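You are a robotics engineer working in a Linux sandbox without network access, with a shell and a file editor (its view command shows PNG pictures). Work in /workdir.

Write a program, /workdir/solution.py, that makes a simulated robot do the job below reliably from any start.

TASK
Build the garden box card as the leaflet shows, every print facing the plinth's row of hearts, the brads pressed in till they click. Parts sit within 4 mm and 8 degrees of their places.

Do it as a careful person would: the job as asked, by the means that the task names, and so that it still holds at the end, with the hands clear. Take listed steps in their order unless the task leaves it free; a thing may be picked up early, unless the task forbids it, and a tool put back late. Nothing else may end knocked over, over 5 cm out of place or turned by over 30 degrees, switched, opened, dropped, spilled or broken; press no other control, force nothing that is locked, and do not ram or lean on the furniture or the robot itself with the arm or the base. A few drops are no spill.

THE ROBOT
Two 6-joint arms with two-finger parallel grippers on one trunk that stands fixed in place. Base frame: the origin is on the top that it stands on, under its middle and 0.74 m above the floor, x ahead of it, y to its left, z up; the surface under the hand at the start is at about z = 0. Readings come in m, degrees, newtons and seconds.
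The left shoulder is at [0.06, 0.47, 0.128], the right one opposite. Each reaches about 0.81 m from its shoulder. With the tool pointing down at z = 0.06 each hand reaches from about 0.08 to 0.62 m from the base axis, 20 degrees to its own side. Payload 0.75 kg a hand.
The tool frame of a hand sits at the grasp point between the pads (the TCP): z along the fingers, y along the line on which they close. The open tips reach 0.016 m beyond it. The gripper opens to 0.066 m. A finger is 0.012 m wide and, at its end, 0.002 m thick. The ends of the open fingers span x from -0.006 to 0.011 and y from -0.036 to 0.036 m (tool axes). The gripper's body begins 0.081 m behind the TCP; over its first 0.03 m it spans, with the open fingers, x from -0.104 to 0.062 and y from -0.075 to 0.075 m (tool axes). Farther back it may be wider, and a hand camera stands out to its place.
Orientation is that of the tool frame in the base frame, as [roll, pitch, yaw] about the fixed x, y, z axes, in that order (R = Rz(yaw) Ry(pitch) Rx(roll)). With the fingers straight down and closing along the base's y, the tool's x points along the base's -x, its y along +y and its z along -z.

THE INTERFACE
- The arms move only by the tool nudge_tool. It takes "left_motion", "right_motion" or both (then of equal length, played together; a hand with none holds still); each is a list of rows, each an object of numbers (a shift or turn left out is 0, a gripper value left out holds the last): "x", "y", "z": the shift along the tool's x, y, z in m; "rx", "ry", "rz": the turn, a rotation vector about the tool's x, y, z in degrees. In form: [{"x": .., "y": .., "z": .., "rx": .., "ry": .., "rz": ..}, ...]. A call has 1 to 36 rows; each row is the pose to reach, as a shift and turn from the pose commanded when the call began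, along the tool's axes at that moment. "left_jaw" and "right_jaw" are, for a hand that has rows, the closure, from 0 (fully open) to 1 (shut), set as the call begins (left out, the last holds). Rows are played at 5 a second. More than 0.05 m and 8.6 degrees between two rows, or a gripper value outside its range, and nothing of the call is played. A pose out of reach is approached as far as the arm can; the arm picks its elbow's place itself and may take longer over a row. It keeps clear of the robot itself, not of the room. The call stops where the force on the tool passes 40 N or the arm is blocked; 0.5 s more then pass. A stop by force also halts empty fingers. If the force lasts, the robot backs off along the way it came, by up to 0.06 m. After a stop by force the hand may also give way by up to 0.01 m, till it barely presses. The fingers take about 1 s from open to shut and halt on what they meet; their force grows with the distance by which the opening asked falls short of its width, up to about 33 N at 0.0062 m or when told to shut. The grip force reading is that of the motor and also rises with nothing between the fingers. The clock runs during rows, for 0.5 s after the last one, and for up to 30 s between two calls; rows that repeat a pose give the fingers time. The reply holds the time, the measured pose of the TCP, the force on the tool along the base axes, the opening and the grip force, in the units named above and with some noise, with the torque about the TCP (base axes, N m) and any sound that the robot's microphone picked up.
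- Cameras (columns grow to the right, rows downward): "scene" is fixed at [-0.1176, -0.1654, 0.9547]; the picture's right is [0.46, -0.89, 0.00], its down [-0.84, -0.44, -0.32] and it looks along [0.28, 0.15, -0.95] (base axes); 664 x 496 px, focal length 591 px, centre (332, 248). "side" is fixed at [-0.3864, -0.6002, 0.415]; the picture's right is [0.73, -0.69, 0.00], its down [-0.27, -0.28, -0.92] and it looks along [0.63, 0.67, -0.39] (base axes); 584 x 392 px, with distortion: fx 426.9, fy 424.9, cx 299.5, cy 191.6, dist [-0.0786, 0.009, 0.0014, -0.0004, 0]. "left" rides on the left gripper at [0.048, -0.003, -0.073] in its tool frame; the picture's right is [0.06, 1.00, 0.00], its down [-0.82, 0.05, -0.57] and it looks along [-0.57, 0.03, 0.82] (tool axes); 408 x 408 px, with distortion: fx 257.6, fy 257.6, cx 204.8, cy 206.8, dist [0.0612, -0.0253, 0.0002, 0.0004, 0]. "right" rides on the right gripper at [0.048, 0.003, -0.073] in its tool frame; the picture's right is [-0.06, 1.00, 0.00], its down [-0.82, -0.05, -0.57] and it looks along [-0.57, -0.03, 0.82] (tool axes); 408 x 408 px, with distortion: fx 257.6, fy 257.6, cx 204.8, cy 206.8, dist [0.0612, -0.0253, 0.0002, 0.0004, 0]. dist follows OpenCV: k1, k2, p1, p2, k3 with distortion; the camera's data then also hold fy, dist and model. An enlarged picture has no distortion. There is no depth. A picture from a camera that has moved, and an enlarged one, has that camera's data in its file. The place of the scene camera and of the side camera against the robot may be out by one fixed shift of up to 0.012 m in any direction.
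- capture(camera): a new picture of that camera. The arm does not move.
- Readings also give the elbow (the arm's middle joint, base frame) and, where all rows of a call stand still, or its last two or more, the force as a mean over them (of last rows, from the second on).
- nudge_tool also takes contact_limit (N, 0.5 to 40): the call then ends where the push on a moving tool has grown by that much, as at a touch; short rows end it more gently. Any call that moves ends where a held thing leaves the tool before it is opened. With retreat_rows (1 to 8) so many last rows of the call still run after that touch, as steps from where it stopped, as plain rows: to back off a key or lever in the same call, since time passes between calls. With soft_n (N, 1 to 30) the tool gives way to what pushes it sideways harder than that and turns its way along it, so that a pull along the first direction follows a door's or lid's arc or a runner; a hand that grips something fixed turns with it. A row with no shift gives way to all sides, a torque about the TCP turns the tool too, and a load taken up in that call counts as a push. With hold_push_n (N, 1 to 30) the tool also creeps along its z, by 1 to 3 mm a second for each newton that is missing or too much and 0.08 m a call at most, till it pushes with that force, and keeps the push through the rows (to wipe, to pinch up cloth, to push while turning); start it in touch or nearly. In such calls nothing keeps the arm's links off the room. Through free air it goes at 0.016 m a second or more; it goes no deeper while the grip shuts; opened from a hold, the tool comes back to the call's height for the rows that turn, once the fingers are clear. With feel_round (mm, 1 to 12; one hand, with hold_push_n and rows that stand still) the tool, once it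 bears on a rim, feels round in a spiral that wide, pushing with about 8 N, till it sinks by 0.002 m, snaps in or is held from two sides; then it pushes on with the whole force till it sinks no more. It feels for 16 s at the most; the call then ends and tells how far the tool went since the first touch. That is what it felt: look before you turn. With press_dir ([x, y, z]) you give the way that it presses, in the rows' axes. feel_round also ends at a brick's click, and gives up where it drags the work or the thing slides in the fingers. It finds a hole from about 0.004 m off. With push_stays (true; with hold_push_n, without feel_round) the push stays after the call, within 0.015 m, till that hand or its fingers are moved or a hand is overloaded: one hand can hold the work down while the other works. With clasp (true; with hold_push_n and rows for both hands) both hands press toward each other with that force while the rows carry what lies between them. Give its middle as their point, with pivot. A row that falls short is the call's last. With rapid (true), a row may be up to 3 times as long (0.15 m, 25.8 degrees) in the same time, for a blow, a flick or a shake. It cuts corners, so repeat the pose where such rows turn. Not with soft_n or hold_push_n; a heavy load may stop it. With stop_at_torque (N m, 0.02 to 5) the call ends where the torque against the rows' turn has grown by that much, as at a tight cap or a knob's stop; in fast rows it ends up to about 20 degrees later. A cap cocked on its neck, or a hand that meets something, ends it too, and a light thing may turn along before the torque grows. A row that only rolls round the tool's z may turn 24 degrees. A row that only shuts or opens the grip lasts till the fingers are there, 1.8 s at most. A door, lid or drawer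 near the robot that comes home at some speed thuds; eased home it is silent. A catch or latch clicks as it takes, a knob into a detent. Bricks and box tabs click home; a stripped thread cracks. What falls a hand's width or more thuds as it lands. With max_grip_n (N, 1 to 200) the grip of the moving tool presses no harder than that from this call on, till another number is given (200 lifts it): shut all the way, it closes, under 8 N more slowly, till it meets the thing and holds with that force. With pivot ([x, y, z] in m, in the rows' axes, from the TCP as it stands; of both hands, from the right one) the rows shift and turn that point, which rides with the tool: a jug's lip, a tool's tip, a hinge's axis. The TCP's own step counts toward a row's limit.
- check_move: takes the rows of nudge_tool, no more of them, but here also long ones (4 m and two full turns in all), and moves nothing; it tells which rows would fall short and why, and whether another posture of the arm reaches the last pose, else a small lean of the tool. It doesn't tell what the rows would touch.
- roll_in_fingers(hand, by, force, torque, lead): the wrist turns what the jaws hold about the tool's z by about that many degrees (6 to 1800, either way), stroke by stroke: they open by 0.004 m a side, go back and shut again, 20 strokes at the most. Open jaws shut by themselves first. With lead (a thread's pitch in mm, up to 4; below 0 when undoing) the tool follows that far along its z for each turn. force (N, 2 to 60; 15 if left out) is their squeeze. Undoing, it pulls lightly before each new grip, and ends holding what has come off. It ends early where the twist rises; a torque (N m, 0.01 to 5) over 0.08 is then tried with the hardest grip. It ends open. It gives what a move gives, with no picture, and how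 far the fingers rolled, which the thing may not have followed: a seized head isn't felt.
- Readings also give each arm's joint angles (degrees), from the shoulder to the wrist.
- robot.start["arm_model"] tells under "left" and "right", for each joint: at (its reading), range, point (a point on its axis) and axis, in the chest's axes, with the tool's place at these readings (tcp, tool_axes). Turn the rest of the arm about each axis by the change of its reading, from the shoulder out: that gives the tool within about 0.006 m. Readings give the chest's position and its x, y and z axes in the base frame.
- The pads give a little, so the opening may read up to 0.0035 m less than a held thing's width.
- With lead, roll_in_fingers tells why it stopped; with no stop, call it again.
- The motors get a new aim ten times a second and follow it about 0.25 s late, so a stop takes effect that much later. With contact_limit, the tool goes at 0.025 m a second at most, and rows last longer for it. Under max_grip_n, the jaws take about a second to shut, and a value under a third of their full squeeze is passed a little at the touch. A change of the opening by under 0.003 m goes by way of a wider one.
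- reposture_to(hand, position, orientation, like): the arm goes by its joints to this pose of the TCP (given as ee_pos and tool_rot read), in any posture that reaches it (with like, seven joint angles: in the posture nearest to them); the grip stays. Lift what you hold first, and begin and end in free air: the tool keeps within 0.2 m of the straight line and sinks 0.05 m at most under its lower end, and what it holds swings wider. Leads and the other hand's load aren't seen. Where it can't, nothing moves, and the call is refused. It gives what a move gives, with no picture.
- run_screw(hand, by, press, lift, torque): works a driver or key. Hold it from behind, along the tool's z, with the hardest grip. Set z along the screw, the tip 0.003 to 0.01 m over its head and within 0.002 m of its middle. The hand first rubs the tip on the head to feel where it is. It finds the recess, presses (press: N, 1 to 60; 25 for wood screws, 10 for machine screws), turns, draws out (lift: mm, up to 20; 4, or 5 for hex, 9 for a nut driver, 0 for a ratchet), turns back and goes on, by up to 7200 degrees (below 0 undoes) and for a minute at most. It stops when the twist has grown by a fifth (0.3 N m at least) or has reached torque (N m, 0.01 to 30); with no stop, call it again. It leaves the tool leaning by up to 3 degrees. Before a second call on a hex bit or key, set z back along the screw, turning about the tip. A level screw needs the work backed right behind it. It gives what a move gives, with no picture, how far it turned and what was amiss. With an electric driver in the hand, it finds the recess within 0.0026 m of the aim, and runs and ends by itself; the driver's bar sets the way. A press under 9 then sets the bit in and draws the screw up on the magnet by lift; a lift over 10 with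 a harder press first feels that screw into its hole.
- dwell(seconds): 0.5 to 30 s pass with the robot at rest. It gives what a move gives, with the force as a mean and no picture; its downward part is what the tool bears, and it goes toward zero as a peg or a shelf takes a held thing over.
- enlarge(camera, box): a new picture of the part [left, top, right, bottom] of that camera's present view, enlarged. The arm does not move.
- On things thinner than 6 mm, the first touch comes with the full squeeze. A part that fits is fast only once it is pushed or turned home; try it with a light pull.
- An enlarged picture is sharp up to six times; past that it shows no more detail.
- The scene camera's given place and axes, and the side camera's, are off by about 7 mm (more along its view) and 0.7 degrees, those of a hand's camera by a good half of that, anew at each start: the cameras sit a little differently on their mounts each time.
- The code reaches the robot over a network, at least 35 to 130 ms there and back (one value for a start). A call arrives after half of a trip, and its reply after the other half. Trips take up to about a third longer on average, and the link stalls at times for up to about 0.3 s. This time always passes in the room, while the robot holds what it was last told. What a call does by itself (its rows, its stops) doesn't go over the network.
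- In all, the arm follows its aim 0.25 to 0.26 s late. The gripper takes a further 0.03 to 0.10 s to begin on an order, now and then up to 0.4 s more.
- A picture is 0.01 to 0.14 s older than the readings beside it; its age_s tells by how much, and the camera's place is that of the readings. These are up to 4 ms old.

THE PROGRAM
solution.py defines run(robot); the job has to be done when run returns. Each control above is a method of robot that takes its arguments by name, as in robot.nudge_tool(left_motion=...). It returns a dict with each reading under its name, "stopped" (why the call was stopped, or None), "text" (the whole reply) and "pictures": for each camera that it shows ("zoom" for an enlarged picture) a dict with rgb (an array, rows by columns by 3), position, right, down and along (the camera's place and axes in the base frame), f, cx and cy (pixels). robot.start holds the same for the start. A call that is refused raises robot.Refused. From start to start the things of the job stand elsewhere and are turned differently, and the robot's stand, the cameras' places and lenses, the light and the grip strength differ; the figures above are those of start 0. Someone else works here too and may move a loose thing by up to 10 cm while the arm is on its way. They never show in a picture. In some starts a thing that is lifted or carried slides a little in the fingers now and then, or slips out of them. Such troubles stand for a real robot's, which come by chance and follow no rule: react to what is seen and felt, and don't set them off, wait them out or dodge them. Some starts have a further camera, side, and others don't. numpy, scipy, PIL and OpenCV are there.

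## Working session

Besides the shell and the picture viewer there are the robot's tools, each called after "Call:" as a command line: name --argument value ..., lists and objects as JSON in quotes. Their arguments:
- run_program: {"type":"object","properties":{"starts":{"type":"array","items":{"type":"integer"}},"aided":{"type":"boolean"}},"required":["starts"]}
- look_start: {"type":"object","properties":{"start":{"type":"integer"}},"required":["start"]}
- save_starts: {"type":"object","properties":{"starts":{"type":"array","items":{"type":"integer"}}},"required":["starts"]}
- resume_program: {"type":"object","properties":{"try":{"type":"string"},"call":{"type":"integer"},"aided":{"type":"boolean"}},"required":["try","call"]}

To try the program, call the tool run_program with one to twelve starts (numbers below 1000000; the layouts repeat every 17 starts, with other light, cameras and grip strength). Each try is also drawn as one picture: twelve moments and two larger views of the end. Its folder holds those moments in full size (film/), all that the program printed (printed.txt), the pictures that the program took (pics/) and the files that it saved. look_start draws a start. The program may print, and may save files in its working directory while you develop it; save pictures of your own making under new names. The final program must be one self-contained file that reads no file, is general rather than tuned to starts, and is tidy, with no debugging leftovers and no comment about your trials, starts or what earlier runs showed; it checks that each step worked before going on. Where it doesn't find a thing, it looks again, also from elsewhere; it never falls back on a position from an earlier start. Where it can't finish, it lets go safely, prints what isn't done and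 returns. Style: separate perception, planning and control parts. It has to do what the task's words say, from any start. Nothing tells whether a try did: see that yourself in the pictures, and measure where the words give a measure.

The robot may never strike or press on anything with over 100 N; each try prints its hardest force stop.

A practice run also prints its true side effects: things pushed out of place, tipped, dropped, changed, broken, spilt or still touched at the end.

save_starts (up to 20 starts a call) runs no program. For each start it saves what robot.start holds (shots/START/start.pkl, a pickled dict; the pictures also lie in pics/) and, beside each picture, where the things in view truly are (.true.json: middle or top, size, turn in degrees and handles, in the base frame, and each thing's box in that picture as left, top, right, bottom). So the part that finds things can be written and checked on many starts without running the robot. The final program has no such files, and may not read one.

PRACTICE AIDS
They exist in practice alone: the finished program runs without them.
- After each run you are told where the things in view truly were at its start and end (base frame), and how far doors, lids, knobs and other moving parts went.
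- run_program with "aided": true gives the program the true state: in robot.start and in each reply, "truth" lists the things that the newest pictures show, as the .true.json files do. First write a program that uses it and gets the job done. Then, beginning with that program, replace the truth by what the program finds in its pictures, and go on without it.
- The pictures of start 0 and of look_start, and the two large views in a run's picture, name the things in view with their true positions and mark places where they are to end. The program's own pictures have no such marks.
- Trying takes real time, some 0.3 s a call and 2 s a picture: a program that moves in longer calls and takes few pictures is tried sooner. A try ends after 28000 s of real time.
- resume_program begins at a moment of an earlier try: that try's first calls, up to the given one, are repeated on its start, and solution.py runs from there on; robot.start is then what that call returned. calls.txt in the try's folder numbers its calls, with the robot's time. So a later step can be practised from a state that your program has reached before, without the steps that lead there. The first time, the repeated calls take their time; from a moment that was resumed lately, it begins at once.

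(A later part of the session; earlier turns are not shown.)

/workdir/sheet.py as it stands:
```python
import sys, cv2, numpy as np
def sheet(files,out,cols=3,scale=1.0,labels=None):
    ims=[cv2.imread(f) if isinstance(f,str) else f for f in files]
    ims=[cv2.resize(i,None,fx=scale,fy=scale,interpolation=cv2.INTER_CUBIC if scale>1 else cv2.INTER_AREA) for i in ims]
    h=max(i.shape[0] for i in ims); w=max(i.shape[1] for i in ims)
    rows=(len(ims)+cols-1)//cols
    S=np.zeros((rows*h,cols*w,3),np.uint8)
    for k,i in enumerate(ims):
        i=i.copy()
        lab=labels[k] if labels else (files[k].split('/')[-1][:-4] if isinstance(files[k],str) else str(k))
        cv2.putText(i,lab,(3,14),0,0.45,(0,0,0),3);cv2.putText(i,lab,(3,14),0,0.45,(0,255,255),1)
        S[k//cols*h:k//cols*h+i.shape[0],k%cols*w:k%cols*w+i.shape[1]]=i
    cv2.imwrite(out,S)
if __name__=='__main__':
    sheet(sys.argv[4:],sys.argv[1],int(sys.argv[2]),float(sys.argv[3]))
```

View /workdir/v/s0.png

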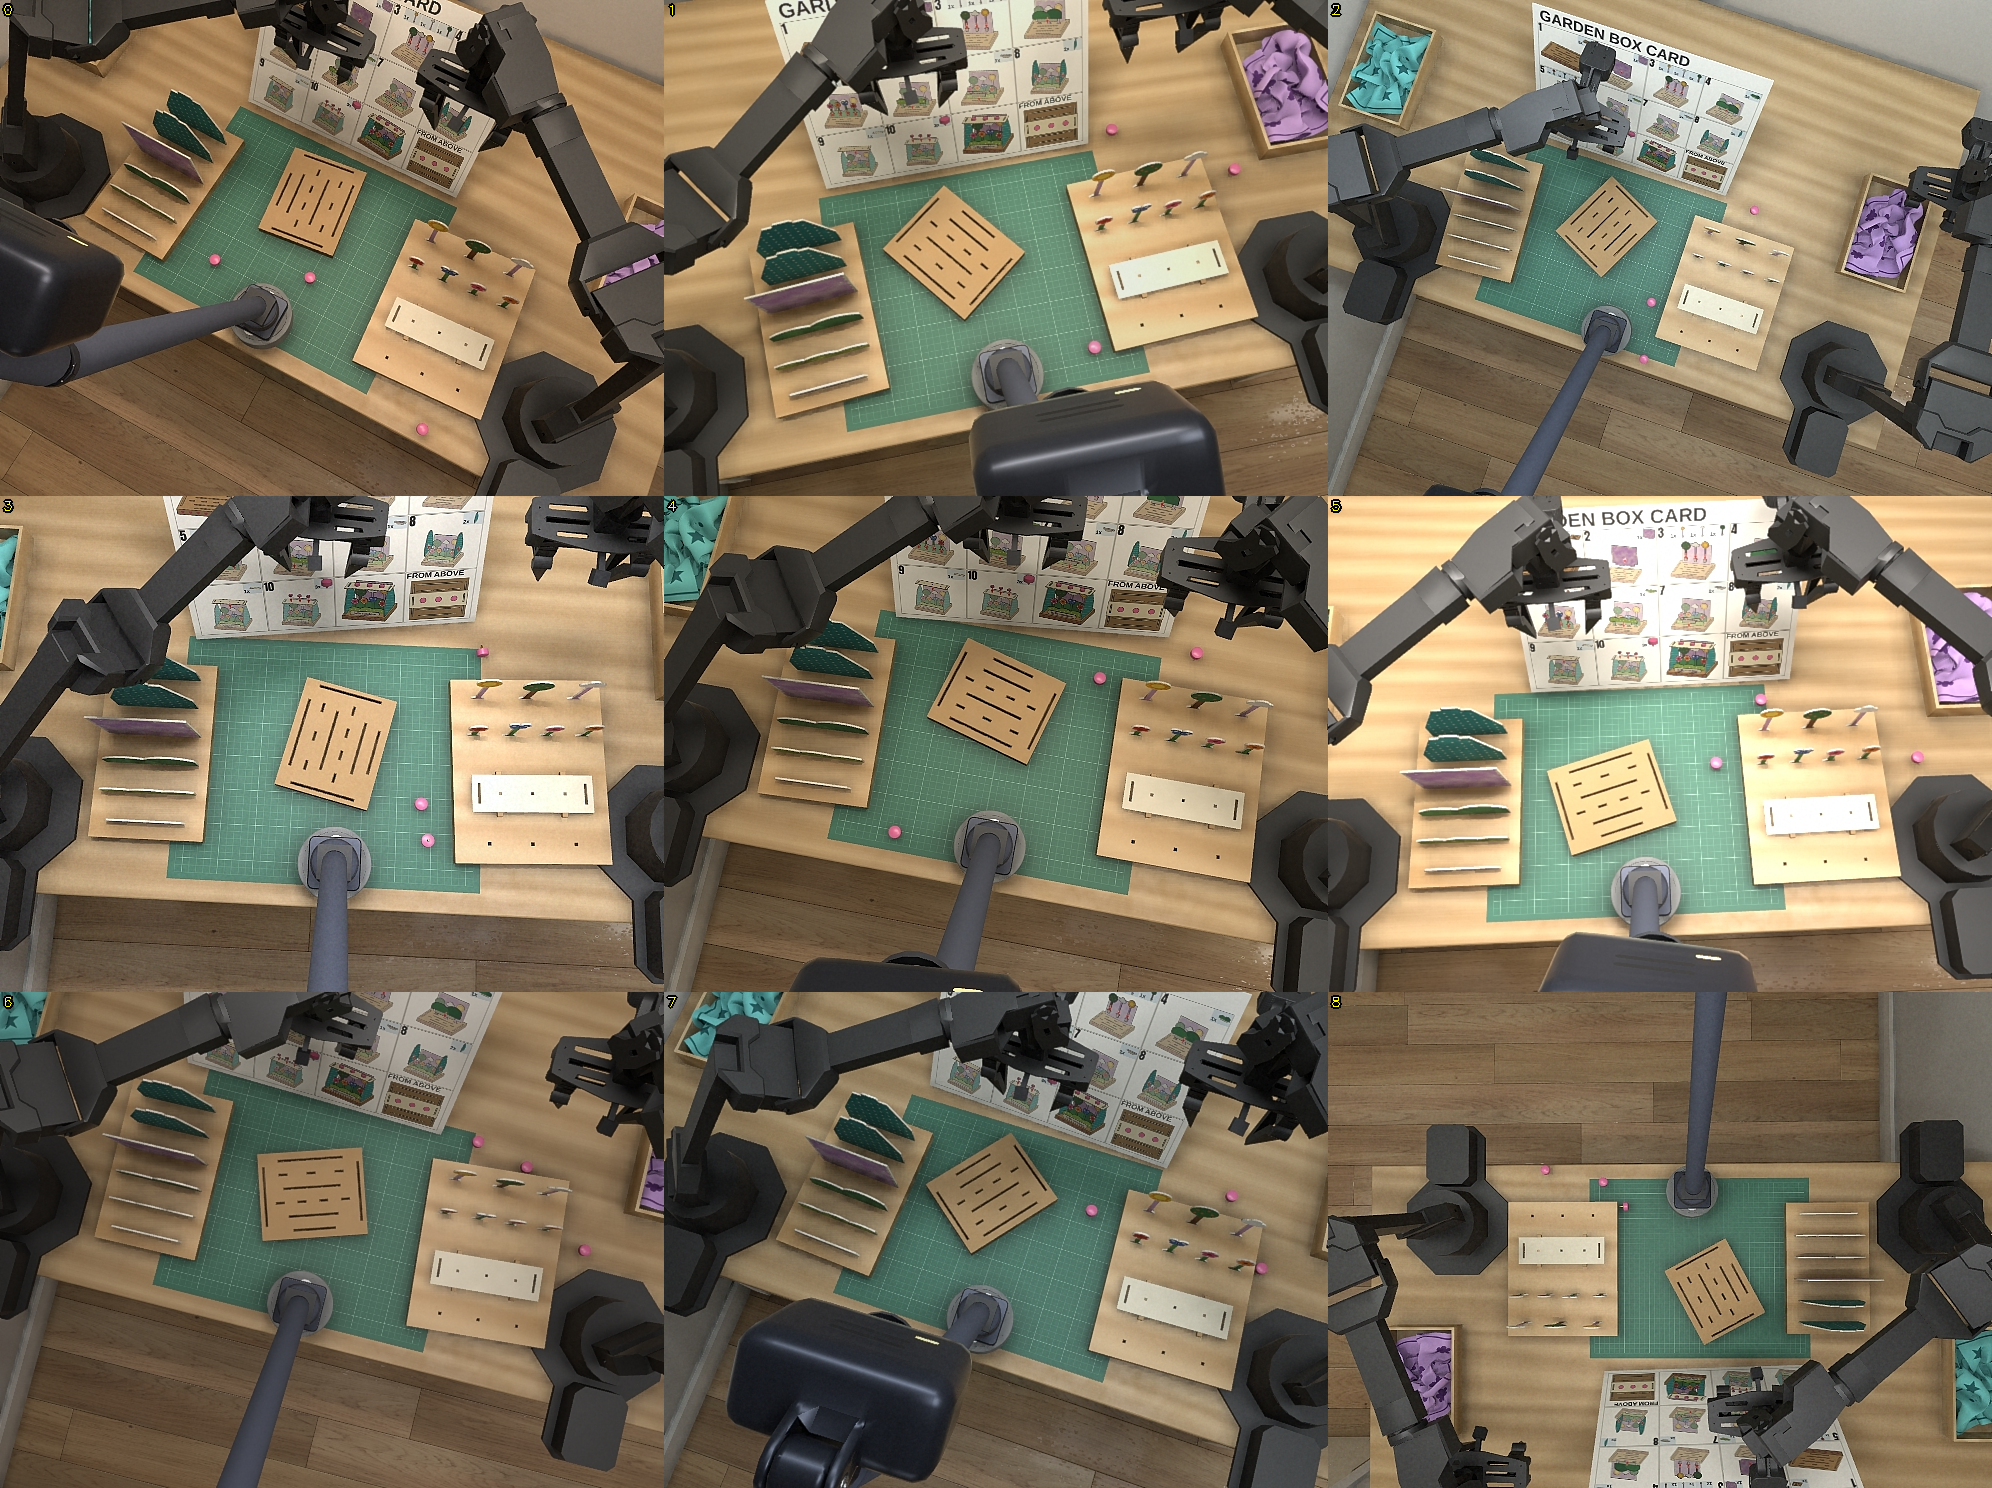

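View /workdir/v/s1.png

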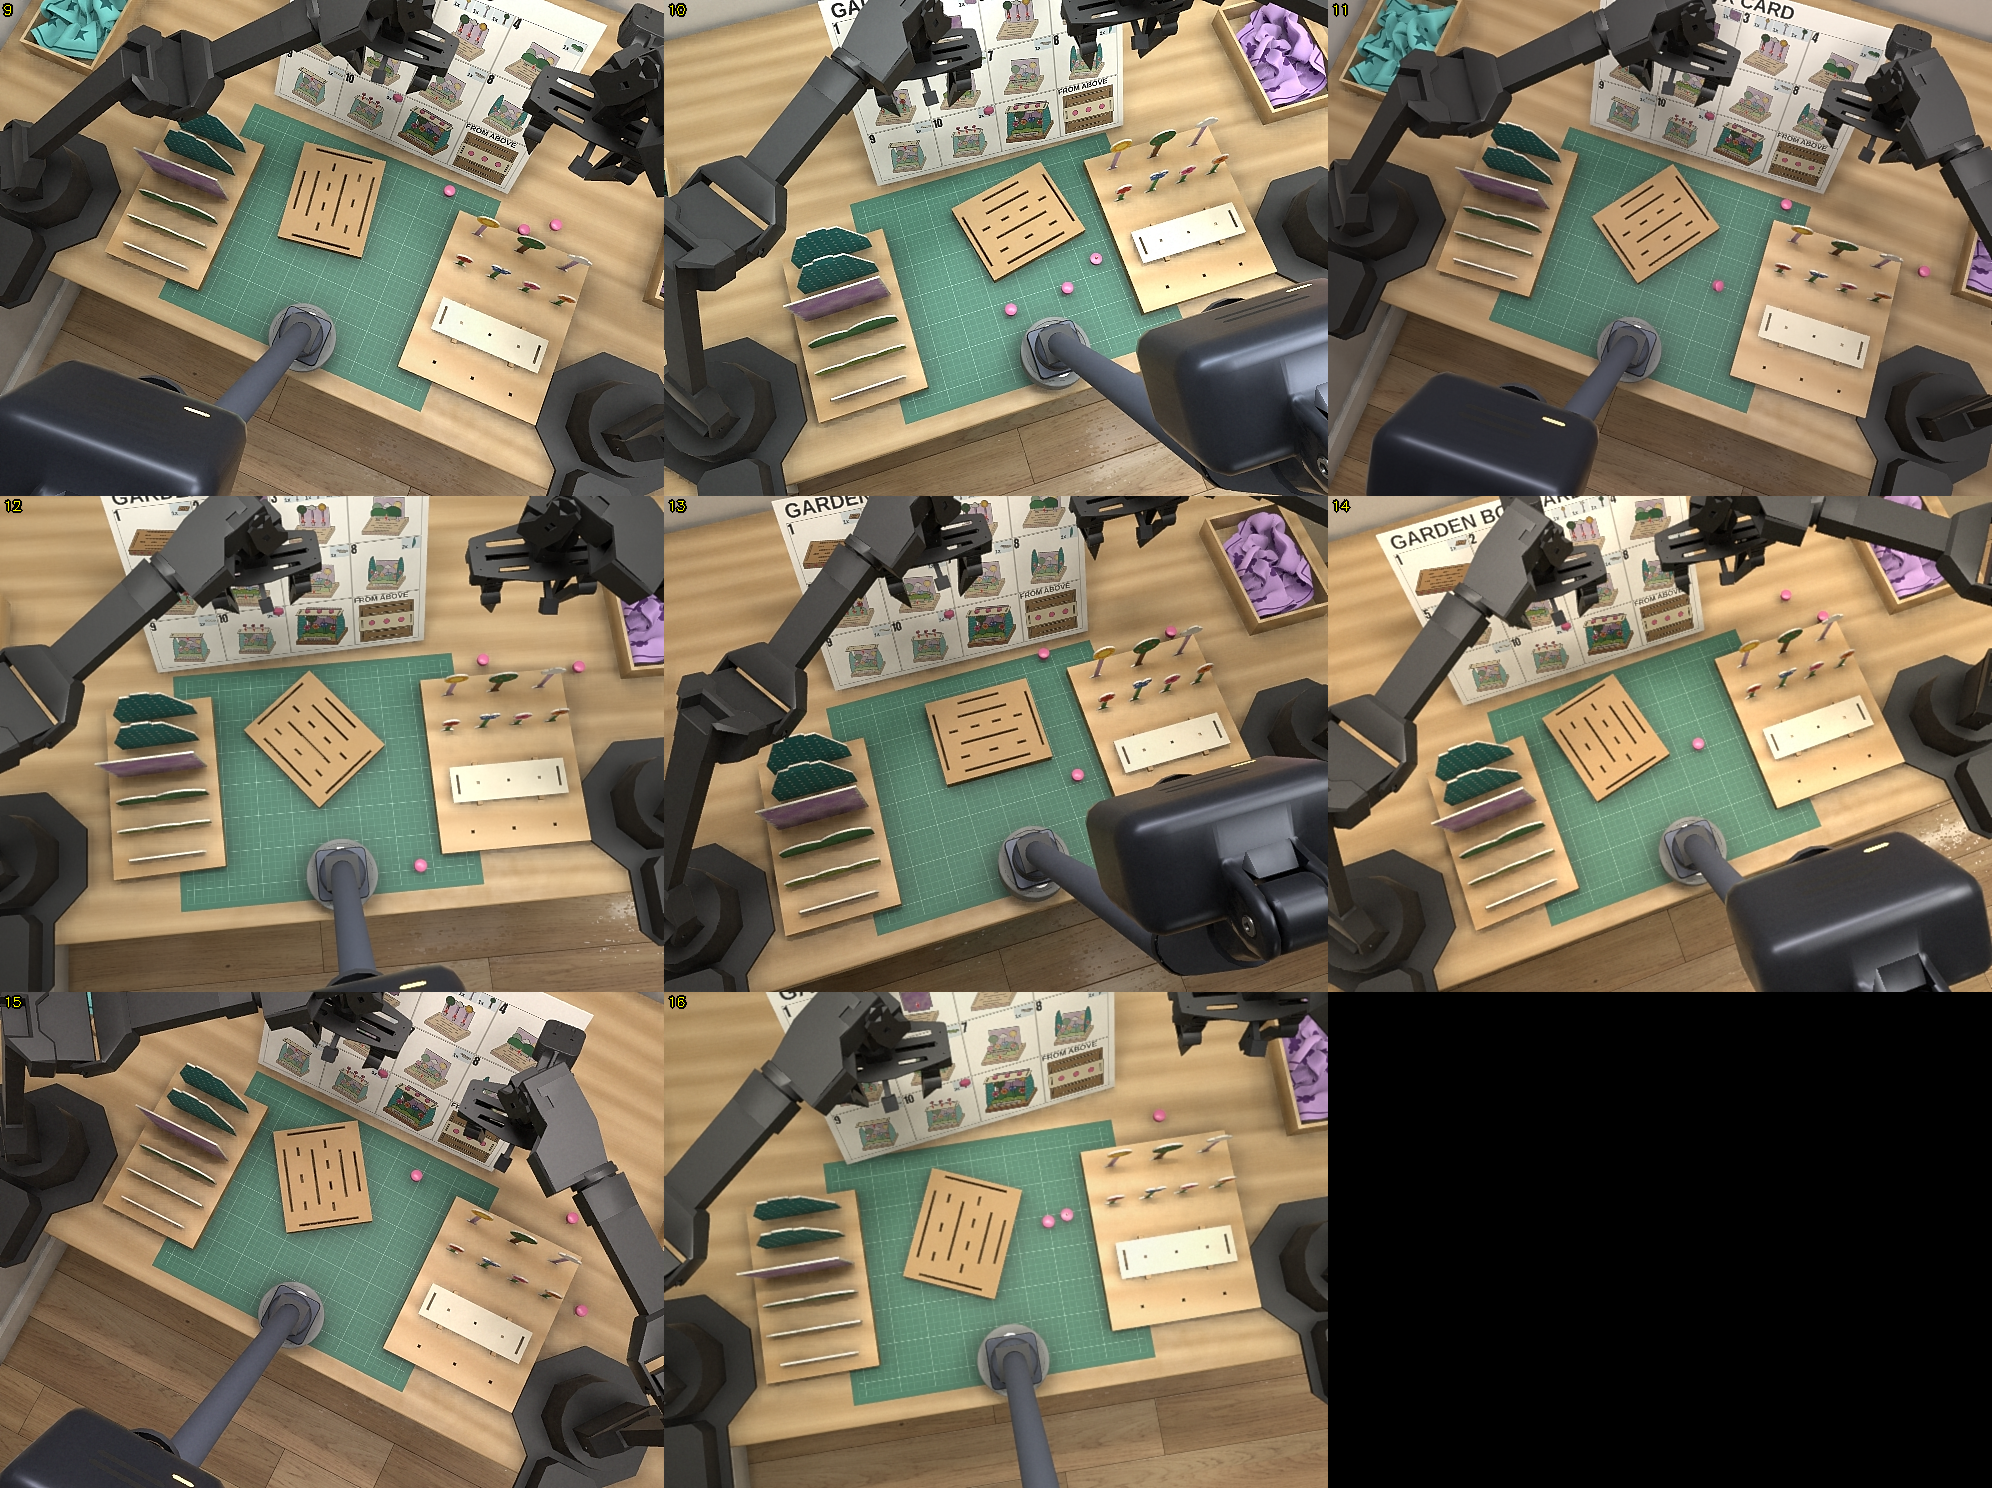

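```bash
cd /workdir; python3 -c "
import json,glob,pickle
for s in range(17):
    seen={}
    for f in glob.glob(f'shots/{s}/pics/*.true.json'):
        for t in json.load(open(f))['things']:
            seen[(t['name'],tuple(t['centre']))]=t
    d=pickle.load(open(f'shots/{s}/start.pkl','rb'))
    print('==',s,list(d['pictures']),d['left_ee_pos'],d['left_tool_rot'],d['right_ee_pos'],d['right_tool_rot'],d['arm_model']['left']['point'][1],d['arm_model']['right']['point'][1],d['chest position'])
    for k,t in sorted(seen.items()):
        if t['name'] in ('slotted plinth','pink brad','sky panel','roof strip') or 'cut' not in t['name'] and t['name'] not in ('dotted side wall','hill strip','meadow strip','hello banner'):
            print('   ',t['name'],t['centre'],t['size'],t['yaw'],t['tilt'],t['foot_top_z'],{k:v for k,v in t.items() if k not in ('name','centre','size','yaw','tilt','foot_top_z','box')})
"
```

```text
== 0 ['scene', 'right', 'left', 'side'] [0.3435, 0.0798, 0.2135] [179.3, -0.6, 179.7] [0.3187, -0.1525, 0.2481] [-179.4, -0.5, -179.7] [0.06, 0.47, 0.0] [0.06, -0.47, 0.0] [0.0001, 0.0, 0.1279]
    pink brad [0.049, 0.119, 0.009] [0.018, 0.018, 0.018] -52.0 0 [0.0, 0.018] {}
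    roof strip [0.106, -0.265, 0.03] [0.168, 0.052, 0.003] -87.0 0 [0.028, 0.031] {}
    sky panel [0.158, 0.27, 0.065] [0.132, 0.002, 0.118] -92.0 2 [0.006, 0.124] {}
    slotted plinth [0.22, 0.023, 0.009] [0.164, 0.136, 0.018] -174.0 0 [0.0, 0.018] {}
== 1 ['scene', 'right', 'left', 'side'] [0.347, 0.0578, 0.2132] [179.2, -0.6, 179.7] [0.3364, -0.2478, 0.2672] [-179.4, -0.6, -179.8] [0.06, 0.47, 0.0] [0.06, -0.47, 0.0] [0.0001, -0.0001, 0.1281]
    pink brad [0.25, -0.413, 0.009] [0.018, 0.018, 0.018] -30.0 0 [0.0, 0.018] {}
    roof strip [0.108, -0.263, 0.03] [0.168, 0.052, 0.003] -87.0 0 [0.028, 0.031] {}
    sky panel [0.159, 0.256, 0.065] [0.132, 0.002, 0.118] -86.0 2 [0.006, 0.124] {}
    slotted plinth [0.2, 0.042, 0.009] [0.164, 0.136, 0.018] 38.0 0 [0.0, 0.018] {}
== 2 ['scene', 'right', 'left', 'side'] [0.3259, 0.1342, 0.2145] [179.3, -0.6, 179.7] [0.3954, -0.4695, 0.2076] [-179.9, -0.8, -180.0] [0.06, 0.47, 0.0] [0.06, -0.47, 0.0] [-0.0002, 0.0001, 0.128]
    pink brad [0.082, -0.068, 0.009] [0.018, 0.018, 0.018] 167.0 0 [0.0, 0.018] {}
    roof strip [0.114, -0.205, 0.03] [0.168, 0.052, 0.003] -90.0 0 [0.028, 0.031] {}
    sky panel [0.169, 0.311, 0.065] [0.132, 0.002, 0.118] -86.0 2 [0.006, 0.124] {}
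    slotted plinth [0.202, 0.071, 0.009] [0.164, 0.136, 0.018] -27.0 0 [0.0, 0.018] {}
== 3 ['scene', 'right', 'left', 'side'] [0.3515, 0.0256, 0.2129] [179.3, -0.5, 179.7] [0.3329, -0.2529, 0.261] [-179.4, -0.6, -179.9] [0.06, 0.47, 0.0] [0.06, -0.47, 0.0] [-0.0001, 0.0001, 0.128]
    pink brad [0.09, -0.119, 0.009] [0.018, 0.018, 0.018] 135.0 0 [0.0, 0.018] {}
    roof strip [0.11, -0.271, 0.03] [0.168, 0.052, 0.003] -88.0 0 [0.028, 0.031] {}
    sky panel [0.17, 0.265, 0.065] [0.132, 0.002, 0.118] -90.0 2 [0.006, 0.124] {}
    slotted plinth [0.173, 0.005, 0.009] [0.164, 0.136, 0.018] -13.0 0 [0.0, 0.018] {}
== 4 ['scene', 'right', 'left', 'side'] [0.3512, 0.0287, 0.2139] [179.3, -0.5, 179.6] [0.2885, -0.2048, 0.2806] [-179.3, -0.5, -179.8] [0.06, 0.47, 0.0] [0.06, -0.47, 0.0] [-0.0001, -0.0001, 0.1279]
    pink brad [-0.003, 0.138, 0.009] [0.018, 0.018, 0.018] -119.0 0 [0.0, 0.018] {}
    roof strip [0.114, -0.258, 0.03] [0.168, 0.052, 0.003] -90.0 0 [0.028, 0.031] {}
    sky panel [0.167, 0.272, 0.065] [0.132, 0.002, 0.118] -87.0 2 [0.006, 0.124] {}
    slotted plinth [0.215, 0.03, 0.009] [0.164, 0.136, 0.018] 74.0 0 [0.0, 0.018] {}
== 5 ['scene', 'right', 'left', 'side'] [0.3381, 0.0969, 0.2143] [179.3, -0.6, 179.7] [0.3652, -0.2017, 0.2151] [-179.4, -0.6, -179.8] [0.06, 0.47, 0.0] [0.06, -0.47, 0.0] [-0.0001, 0.0, 0.1281]
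    pink brad [0.298, -0.195, 0.009] [0.018, 0.018, 0.018] -168.0 0 [0.0, 0.018] {}
    roof strip [0.104, -0.265, 0.03] [0.168, 0.052, 0.003] -89.0 0 [0.028, 0.031] {}
    sky panel [0.17, 0.265, 0.065] [0.132, 0.002, 0.118] -90.0 2 [0.006, 0.124] {}
    slotted plinth [0.149, 0.048, 0.009] [0.164, 0.136, 0.018] -74.0 0 [0.0, 0.018] {}
== 6 ['scene', 'right', 'left', 'side'] [0.3457, 0.0687, 0.2125] [179.1, -0.6, 179.6] [0.3165, -0.273, 0.281] [-179.5, -0.6, -179.9] [0.06, 0.47, 0.0] [0.06, -0.47, 0.0] [-0.0001, -0.0002, 0.1279]
    pink brad [0.293, -0.293, 0.009] [0.018, 0.018, 0.018] -11.0 0 [0.0, 0.018] {}
    roof strip [0.111, -0.267, 0.03] [0.168, 0.052, 0.003] -85.0 0 [0.028, 0.031] {}
    sky panel [0.17, 0.259, 0.065] [0.132, 0.002, 0.118] -89.0 2 [0.006, 0.124] {}
    slotted plinth [0.169, 0.024, 0.009] [0.164, 0.136, 0.018] -72.0 0 [0.0, 0.018] {}
== 7 ['scene', 'right', 'left', 'side'] [0.2874, 0.0197, 0.2138] [179.2, -0.4, 179.7] [0.2805, -0.2155, 0.2926] [-179.4, -0.5, -179.8] [0.06, 0.47, 0.0] [0.06, -0.47, 0.0] [0.0001, -0.0, 0.1279]
    pink brad [0.222, -0.112, 0.009] [0.018, 0.018, 0.018] -76.0 0 [0.0, 0.018] {}
    roof strip [0.109, -0.273, 0.03] [0.168, 0.052, 0.003] -88.0 0 [0.028, 0.031] {}
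    sky panel [0.162, 0.258, 0.065] [0.132, 0.002, 0.118] -93.0 2 [0.006, 0.124] {}
    slotted plinth [0.201, 0.049, 0.009] [0.164, 0.136, 0.018] 141.0 0 [0.0, 0.018] {}
== 8 ['scene', 'right', 'left', 'side'] [0.3409, 0.0873, 0.2131] [179.3, -0.7, 179.7] [0.4295, -0.3219, 0.2149] [-179.7, -0.6, -179.8] [0.06, 0.47, 0.0] [0.06, -0.47, 0.0] [0.0001, -0.0001, 0.1283]
    pink brad [-0.022, -0.175, 0.009] [0.018, 0.018, 0.018] -68.0 0 [0.0, 0.018] {}
    roof strip [0.114, -0.255, 0.03] [0.168, 0.052, 0.003] -90.0 0 [0.028, 0.031] {}
    sky panel [0.17, 0.265, 0.065] [0.132, 0.002, 0.118] -90.0 2 [0.006, 0.124] {}
    slotted plinth [0.196, 0.044, 0.009] [0.164, 0.136, 0.018] -152.0 0 [0.0, 0.018] {}
== 9 ['scene', 'right', 'left', 'side'] [0.3516, 0.0262, 0.2127] [179.2, -0.6, 179.8] [0.2819, -0.2139, 0.3225] [-179.4, -0.5, -179.8] [0.06, 0.47, 0.0] [0.06, -0.47, 0.0] [-0.0, -0.0002, 0.128]
    pink brad [0.308, -0.121, 0.009] [0.018, 0.018, 0.018] 56.0 0 [0.0, 0.018] {}
    roof strip [0.114, -0.255, 0.03] [0.168, 0.052, 0.003] -90.0 0 [0.028, 0.031] {}
    sky panel [0.15, 0.261, 0.065] [0.132, 0.002, 0.118] -89.0 2 [0.006, 0.124] {}
    slotted plinth [0.222, 0.046, 0.009] [0.164, 0.136, 0.018] -171.0 0 [0.0, 0.018] {}
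== 10 ['scene', 'right', 'left', 'side'] [0.3419, 0.082, 0.2137] [179.3, -0.6, 179.8] [0.3097, -0.1696, 0.2602] [-179.2, -0.5, -179.8] [0.06, 0.47, 0.0] [0.06, -0.47, 0.0] [0.0001, -0.0002, 0.1278]
    pink brad [0.122, -0.111, 0.009] [0.018, 0.018, 0.018] 26.0 180 [0.0, 0.018] {}
    roof strip [0.114, -0.255, 0.03] [0.168, 0.052, 0.003] -90.0 0 [0.028, 0.031] {}
    sky panel [0.155, 0.271, 0.065] [0.132, 0.002, 0.118] -89.0 2 [0.006, 0.124] {}
    slotted plinth [0.218, -0.014, 0.009] [0.164, 0.136, 0.018] 103.0 0 [0.0, 0.018] {}
== 11 ['scene', 'right', 'left', 'side'] [0.3494, 0.0449, 0.2135] [179.2, -0.6, 179.7] [0.356, -0.2177, 0.2152] [-179.4, -0.6, -179.8] [0.06, 0.47, 0.0] [0.06, -0.47, 0.0] [-0.0001, -0.0001, 0.1281]
    pink brad [0.315, -0.163, 0.009] [0.018, 0.018, 0.018] 114.0 0 [0.0, 0.018] {}
    roof strip [0.116, -0.265, 0.03] [0.168, 0.052, 0.003] -88.0 0 [0.028, 0.031] {}
    sky panel [0.168, 0.271, 0.065] [0.132, 0.002, 0.118] -87.0 2 [0.006, 0.124] {}
    slotted plinth [0.212, 0.033, 0.009] [0.164, 0.136, 0.018] 144.0 0 [0.0, 0.018] {}
== 12 ['scene', 'right', 'left', 'side'] [0.3442, 0.0728, 0.2137] [179.2, -0.5, 179.7] [0.272, -0.2264, 0.3058] [-179.4, -0.5, -179.8] [0.06, 0.47, 0.0] [0.06, -0.47, 0.0] [-0.0001, 0.0, 0.1279]
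    pink brad [0.284, -0.395, 0.009] [0.018, 0.018, 0.018] -24.0 0 [0.0, 0.018] {}
    roof strip [0.114, -0.255, 0.03] [0.168, 0.052, 0.003] -90.0 0 [0.028, 0.031] {}
    sky panel [0.173, 0.25, 0.065] [0.132, 0.002, 0.118] -88.0 2 [0.006, 0.124] {}
    slotted plinth [0.207, 0.023, 0.009] [0.164, 0.136, 0.018] 39.0 0 [0.0, 0.018] {}
== 13 ['scene', 'right', 'left', 'side'] [0.3501, 0.0372, 0.2133] [179.2, -0.6, 179.7] [0.3524, -0.2241, 0.2156] [-179.5, -0.5, -179.8] [0.06, 0.47, 0.0] [0.06, -0.47, 0.0] [-0.0002, -0.0, 0.128]
    pink brad [0.32, -0.121, 0.009] [0.018, 0.018, 0.018] -4.0 0 [0.0, 0.018] {}
    roof strip [0.114, -0.255, 0.03] [0.168, 0.052, 0.003] -90.0 0 [0.028, 0.031] {}
    sky panel [0.15, 0.269, 0.065] [0.132, 0.002, 0.118] -91.0 2 [0.006, 0.124] {}
    slotted plinth [0.217, 0.003, 0.009] [0.164, 0.136, 0.018] 89.0 0 [0.0, 0.018] {}
== 14 ['scene', 'right', 'left', 'side'] [0.3429, 0.0813, 0.214] [179.2, -0.5, 179.8] [0.3219, -0.1439, 0.2153] [-179.3, -0.4, -179.8] [0.06, 0.47, 0.0] [0.06, -0.47, 0.0] [-0.0, 0.0001, 0.1281]
    pink brad [0.295, -0.349, 0.009] [0.018, 0.018, 0.018] 140.0 0 [0.0, 0.018] {}
    roof strip [0.114, -0.255, 0.03] [0.168, 0.052, 0.003] -90.0 0 [0.028, 0.031] {}
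    sky panel [0.152, 0.264, 0.065] [0.132, 0.002, 0.118] -88.0 2 [0.006, 0.124] {}
    slotted plinth [0.22, 0.065, 0.009] [0.164, 0.136, 0.018] 14.0 0 [0.0, 0.018] {}
== 15 ['scene', 'right', 'left', 'side'] [0.3422, 0.086, 0.2142] [179.2, -0.5, 179.8] [0.314, -0.1603, 0.2149] [-179.5, -0.6, -179.6] [0.06, 0.47, 0.0] [0.06, -0.47, 0.0] [0.0001, -0.0001, 0.128]
    pink brad [0.334, -0.326, 0.009] [0.018, 0.018, 0.018] -53.0 0 [0.0, 0.018] {}
    roof strip [0.114, -0.255, 0.03] [0.168, 0.052, 0.003] -90.0 0 [0.028, 0.031] {}
    sky panel [0.17, 0.265, 0.065] [0.132, 0.002, 0.118] -90.0 2 [0.006, 0.124] {}
    slotted plinth [0.217, 0.057, 0.009] [0.164, 0.136, 0.018] 35.0 0 [0.0, 0.018] {}
== 16 ['scene', 'right', 'left', 'side'] [0.3411, 0.0881, 0.2138] [179.3, -0.6, 179.7] [0.3204, -0.2697, 0.2911] [-179.3, -0.6, -179.9] [0.06, 0.47, 0.0] [0.06, -0.47, 0.0] [0.0, 0.0, 0.1281]
    pink brad [0.188, -0.083, 0.009] [0.018, 0.018, 0.018] -9.0 0 [0.0, 0.018] {}
    roof strip [0.114, -0.255, 0.03] [0.168, 0.052, 0.003] -90.0 0 [0.028, 0.031] {}
    sky panel [0.169, 0.269, 0.065] [0.132, 0.002, 0.118] -90.0 2 [0.006, 0.124] {}
    slotted plinth [0.191, 0.042, 0.009] [0.164, 0.136, 0.018] -23.0 0 [0.0, 0.018] {}
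```

```bash
cd /workdir; cat > solution.py <<'E'
import numpy as np, cv2, pickle
from scipy.spatial.transform import Rotation as Ro
def pose(r,h): return np.array(r[h+'_ee_pos']), Ro.from_euler('xyz',r[h+'_tool_rot'],degrees=True)
def run(robot):
    r=robot.start
    print({k:v for k,v in r.items() if k not in('pictures','text','arm_model')})
    rows={}
    for h,t in (('left',[0.25,0.42,0.30]),('right',[0.25,-0.42,0.30])):
        p,R=pose(r,h)
        d=R.inv().apply(np.array(t)-p)
        rows[h+'_motion']=[dict(zip('xyz',(d*(k+1)/12).tolist())) for k in range(12)]
    r=robot.nudge_tool(**rows)
    print(r['text'],list(r['pictures']), list(r))
    r=robot.capture(camera='scene'); print(r['text'], list(r))
    for x in range(4):
        for y in range(2):
            r=robot.enlarge(camera='scene',box=[330+x*80,0+y*85,330+x*80+110,y*85+110])
    print(r['text'],{k:(v if k!='rgb' else v.shape) for k,v in r['pictures']['zoom'].items()})
    r=robot.capture(camera='side')
    r=robot.enlarge(camera='side',box=[280,60,480,240])
E
```

```text
(no output)
```

Call:
run_program --starts '[2]' --aided true

```text
start 2: the program crashed; ended at 4 s after 9 calls; force stops 0; side effects: none; picture: runs/002_start2/film.png
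truly, at the start (base frame, m): slotted plinth middle [0.202, 0.071, 0.009], turned -27.0 degrees; sky panel middle [0.169, 0.311, 0.065], turned -86.0 degrees; tree cut-out middle [0.254, -0.205, 0.057], turned -90.0 degrees; cloud cut-out middle [0.254, -0.275, 0.058], turned -90.0 degrees; sun cut-out middle [0.254, -0.135, 0.062], turned -90.0 degrees; hill strip middle [0.129, 0.308, 0.038], turned -86.0 degrees; pink flower cut-out middle [0.2, -0.231, 0.041], turned -90.0 degrees; orange flower cut-out middle [0.2, -0.283, 0.044], turned -90.0 degrees; butterfly cut-out middle [0.2, -0.179, 0.047], turned -90.0 degrees; red flower cut-out middle [0.2, -0.127, 0.039], turned -90.0 degrees; meadow strip middle [0.087, 0.305, 0.028], turned -86.0 degrees; hello banner middle [0.045, 0.302, 0.022], turned -86.0 degrees; dotted side wall middle [0.212, 0.314, 0.071], turned -86.0 degrees; dotted side wall middle [0.254, 0.317, 0.071], turned -86.0 degrees; roof strip middle [0.114, -0.205, 0.03], turned -90.0 degrees; pink brad middle [0.082, -0.068, 0.009], turned 167.0 degrees
truly, at the end (base frame, m): slotted plinth middle [0.202, 0.071, 0.009], turned -27.0 degrees; sky panel middle [0.169, 0.311, 0.065], turned -86.0 degrees; tree cut-out middle [0.254, -0.205, 0.057], turned -90.0 degrees; cloud cut-out middle [0.254, -0.275, 0.058], turned -90.0 degrees; sun cut-out middle [0.254, -0.135, 0.062], turned -90.0 degrees; hill strip middle [0.129, 0.308, 0.038], turned -86.0 degrees; pink flower cut-out middle [0.2, -0.231, 0.041], turned -90.0 degrees; orange flower cut-out middle [0.2, -0.283, 0.044], turned -90.0 degrees; butterfly cut-out middle [0.2, -0.179, 0.047], turned -90.0 degrees; red flower cut-out middle [0.2, -0.127, 0.039], turned -90.0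 degrees; meadow strip middle [0.087, 0.305, 0.028], turned -86.0 degrees; hello banner middle [0.045, 0.302, 0.022], turned -86.0 degrees; dotted side wall middle [0.212, 0.314, 0.071], turned -86.0 degrees; dotted side wall middle [0.254, 0.317, 0.071], turned -86.0 degrees; roof strip middle [0.114, -0.205, 0.03], turned -90.0 degrees; pink brad middle [0.082, -0.068, 0.009], turned 167.0 degrees
12, 0.314, 0.071], 'size': [0.116, 0.002, 0.13], 'yaw': -86.0, 'tilt': 0, 'foot_top_z': [0.006, 0.136]}, {'name': 'dotted side wall', 'centre': [0.254, 0.317, 0.071], 'size': [0.116, 0.002, 0.13], 'yaw': -86.0, 'tilt': 0, 'foot_top_z': [0.006, 0.136]}, {'name': 'roof strip', 'centre': [0.114, -0.205, 0.03], 'size': [0.168, 0.052, 0.003], 'yaw': -90.0, 'tilt': 0, 'foot_top_z': [0.028, 0.031]}, {'name': 'pink brad', 'centre': [0.082, -0.068, 0.009], 'size': [0.018, 0.018, 0.018], 'yaw': 167.0, 'tilt': 0, 'foot_top_z': [0.0, 0.018]}]}
time_s: 3.0
left_ee_pos: [0.2512, 0.4194, 0.2995]
left_tool_rot: [-179.9, -0.2, 179.7]
left_force: [1.8, 0.1, 1.9]
left_ft_torque: [-0.07, -0.1, 0.0]
left_finger_gap: 0.066
left_gripper_force: 0.1
left_joint angles: [14.7, -28.5, 0.0, 103.1, 0.1, 105.6, 14.3]
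left_elbow: [-0.0279, 0.4932, 0.42]
right_ee_pos: [0.2508, -0.4208, 0.2975]
right_tool_rot: [-179.6, -0.9, 179.9]
right_force: [-0.2, 0.5, 0.1]
right_ft_torque: [0.03, -0.07, 0.0]
right_finger_gap: 0.066
right_gripper_force: 0.0
right_joint angles: [14.7, -28.2, 0.0, 103.4, -0.2, 105.8, 14.7]
right_elbow: [-0.026, -0.493, 0.421]
left joints allow a turn about the tool's z of: [190.0, -160.0]
right joints allow a turn about the tool's z of: [160.0, -190.0]
chest position: [-0.0002, 0.0001, 0.128]
chest axes: [[1.0, 0.0, 0.0], [0.0, 1.0, 0.0], [0.0, 0.0, 1.0]] [] ['stopped', 'text', 'time_s', 'left_ee_pos', 'left_tool_rot', 'left_force', 'left_ft_torque', 'left_finger_gap', 'left_gripper_force', 'left_joint angles', 'left_elbow', 'right_ee_pos', 'right_tool_rot', 'right_force', 'right_ft_torque', 'right_finger_gap', 'right_gripper_force', 'right_joint angles', 'right_elbow', "left joints allow a turn about the tool's z of", "right joints allow a turn about the tool's z of", 'chest position', 'chest axes', 'truth', 'pictures']
taken ['stopped', 'text', 'taken', 'truth', 'pictures']
Traceback (most recent call last):
  File "solution.py", line 17, in run
    r=robot.enlarge(camera='scene',box=[330+x*80,0+y*85,330+x*80+110,y*85+110])
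Refused: 680 is not a number from 0 to 664
```

```bash
cd /workdir; ls -R runs/002_start2; cat runs/002_start2/calls.txt; python3 sheet.py v/a.png 3 1 runs/002_start2/pics/*zoom*.png; cat runs/002_start2/pics/*zoom*.json | head -c 1500
```

```text
runs/002_start2:
calls.txt
film
film.png
pics
printed.txt
solution.py

runs/002_start2/film:
00_0s.png
01_0s.png
02_0s.png
03_3s.png
04_3s.png
05_3s.png
06_3s.png
07_3s.png
08_3s.png
09_4s.png
10_4s.png
11_4s.png

runs/002_start2/pics:
000_left.json
000_left.png
000_right.json
000_right.png
000_scene.json
000_scene.png
000_side.json
000_side.png
002_scene.json
002_scene.png
003_zoom.json
003_zoom.png
004_zoom.json
004_zoom.png
005_zoom.json
005_zoom.png
006_zoom.json
006_zoom.png
007_zoom.json
007_zoom.png
008_zoom.json
008_zoom.png
1 3.0 s nudge_tool
2 3.1 s capture
3 3.3 s enlarge
4 3.4 s enlarge
5 3.5 s enlarge
6 3.7 s enlarge
7 3.8 s enlarge
8 3.9 s enlarge
{"position": [0.1, -0.0781, 1.0905], "right": [0.3222, -0.9467, 0.0], "down": [-0.944, -0.3213, -0.0754], "along": [0.0714, 0.0243, -0.9972], "f": 2342.7, "cx": 93.0, "cy": 1118.3, "age_s": 0.027}{"position": [0.1, -0.0781, 1.0905], "right": [0.3222, -0.9467, 0.0], "down": [-0.944, -0.3213, -0.0754], "along": [0.0714, 0.0243, -0.9972], "f": 2342.7, "cx": 93.0, "cy": 735.0, "age_s": 0.023}{"position": [0.1, -0.0781, 1.0905], "right": [0.3222, -0.9467, 0.0], "down": [-0.944, -0.3213, -0.0754], "along": [0.0714, 0.0243, -0.9972], "f": 2342.7, "cx": -267.7, "cy": 1118.3, "age_s": 0.02}{"position": [0.1, -0.0781, 1.0905], "right": [0.3222, -0.9467, 0.0], "down": [-0.944, -0.3213, -0.0754], "along": [0.0714, 0.0243, -0.9972], "f": 2342.7, "cx": -267.7, "cy": 735.0, "age_s": 0.04}{"position": [0.1, -0.0781, 1.0905], "right": [0.3222, -0.9467, 0.0], "down": [-0.944, -0.3213, -0.0754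], "along": [0.0714, 0.0243, -0.9972], "f": 2342.7, "cx": -628.4, "cy": 1118.3, "age_s": 0.037}{"position": [0.1, -0.0781, 1.0905], "right": [0.3222, -0.9467, 0.0], "down": [-0.944, -0.3213, -0.0754], "along": [0.0714, 0.0243, -0.9972], "f": 2342.7, "cx": -628.4, "cy": 735.0, "age_s": 0.024}
```

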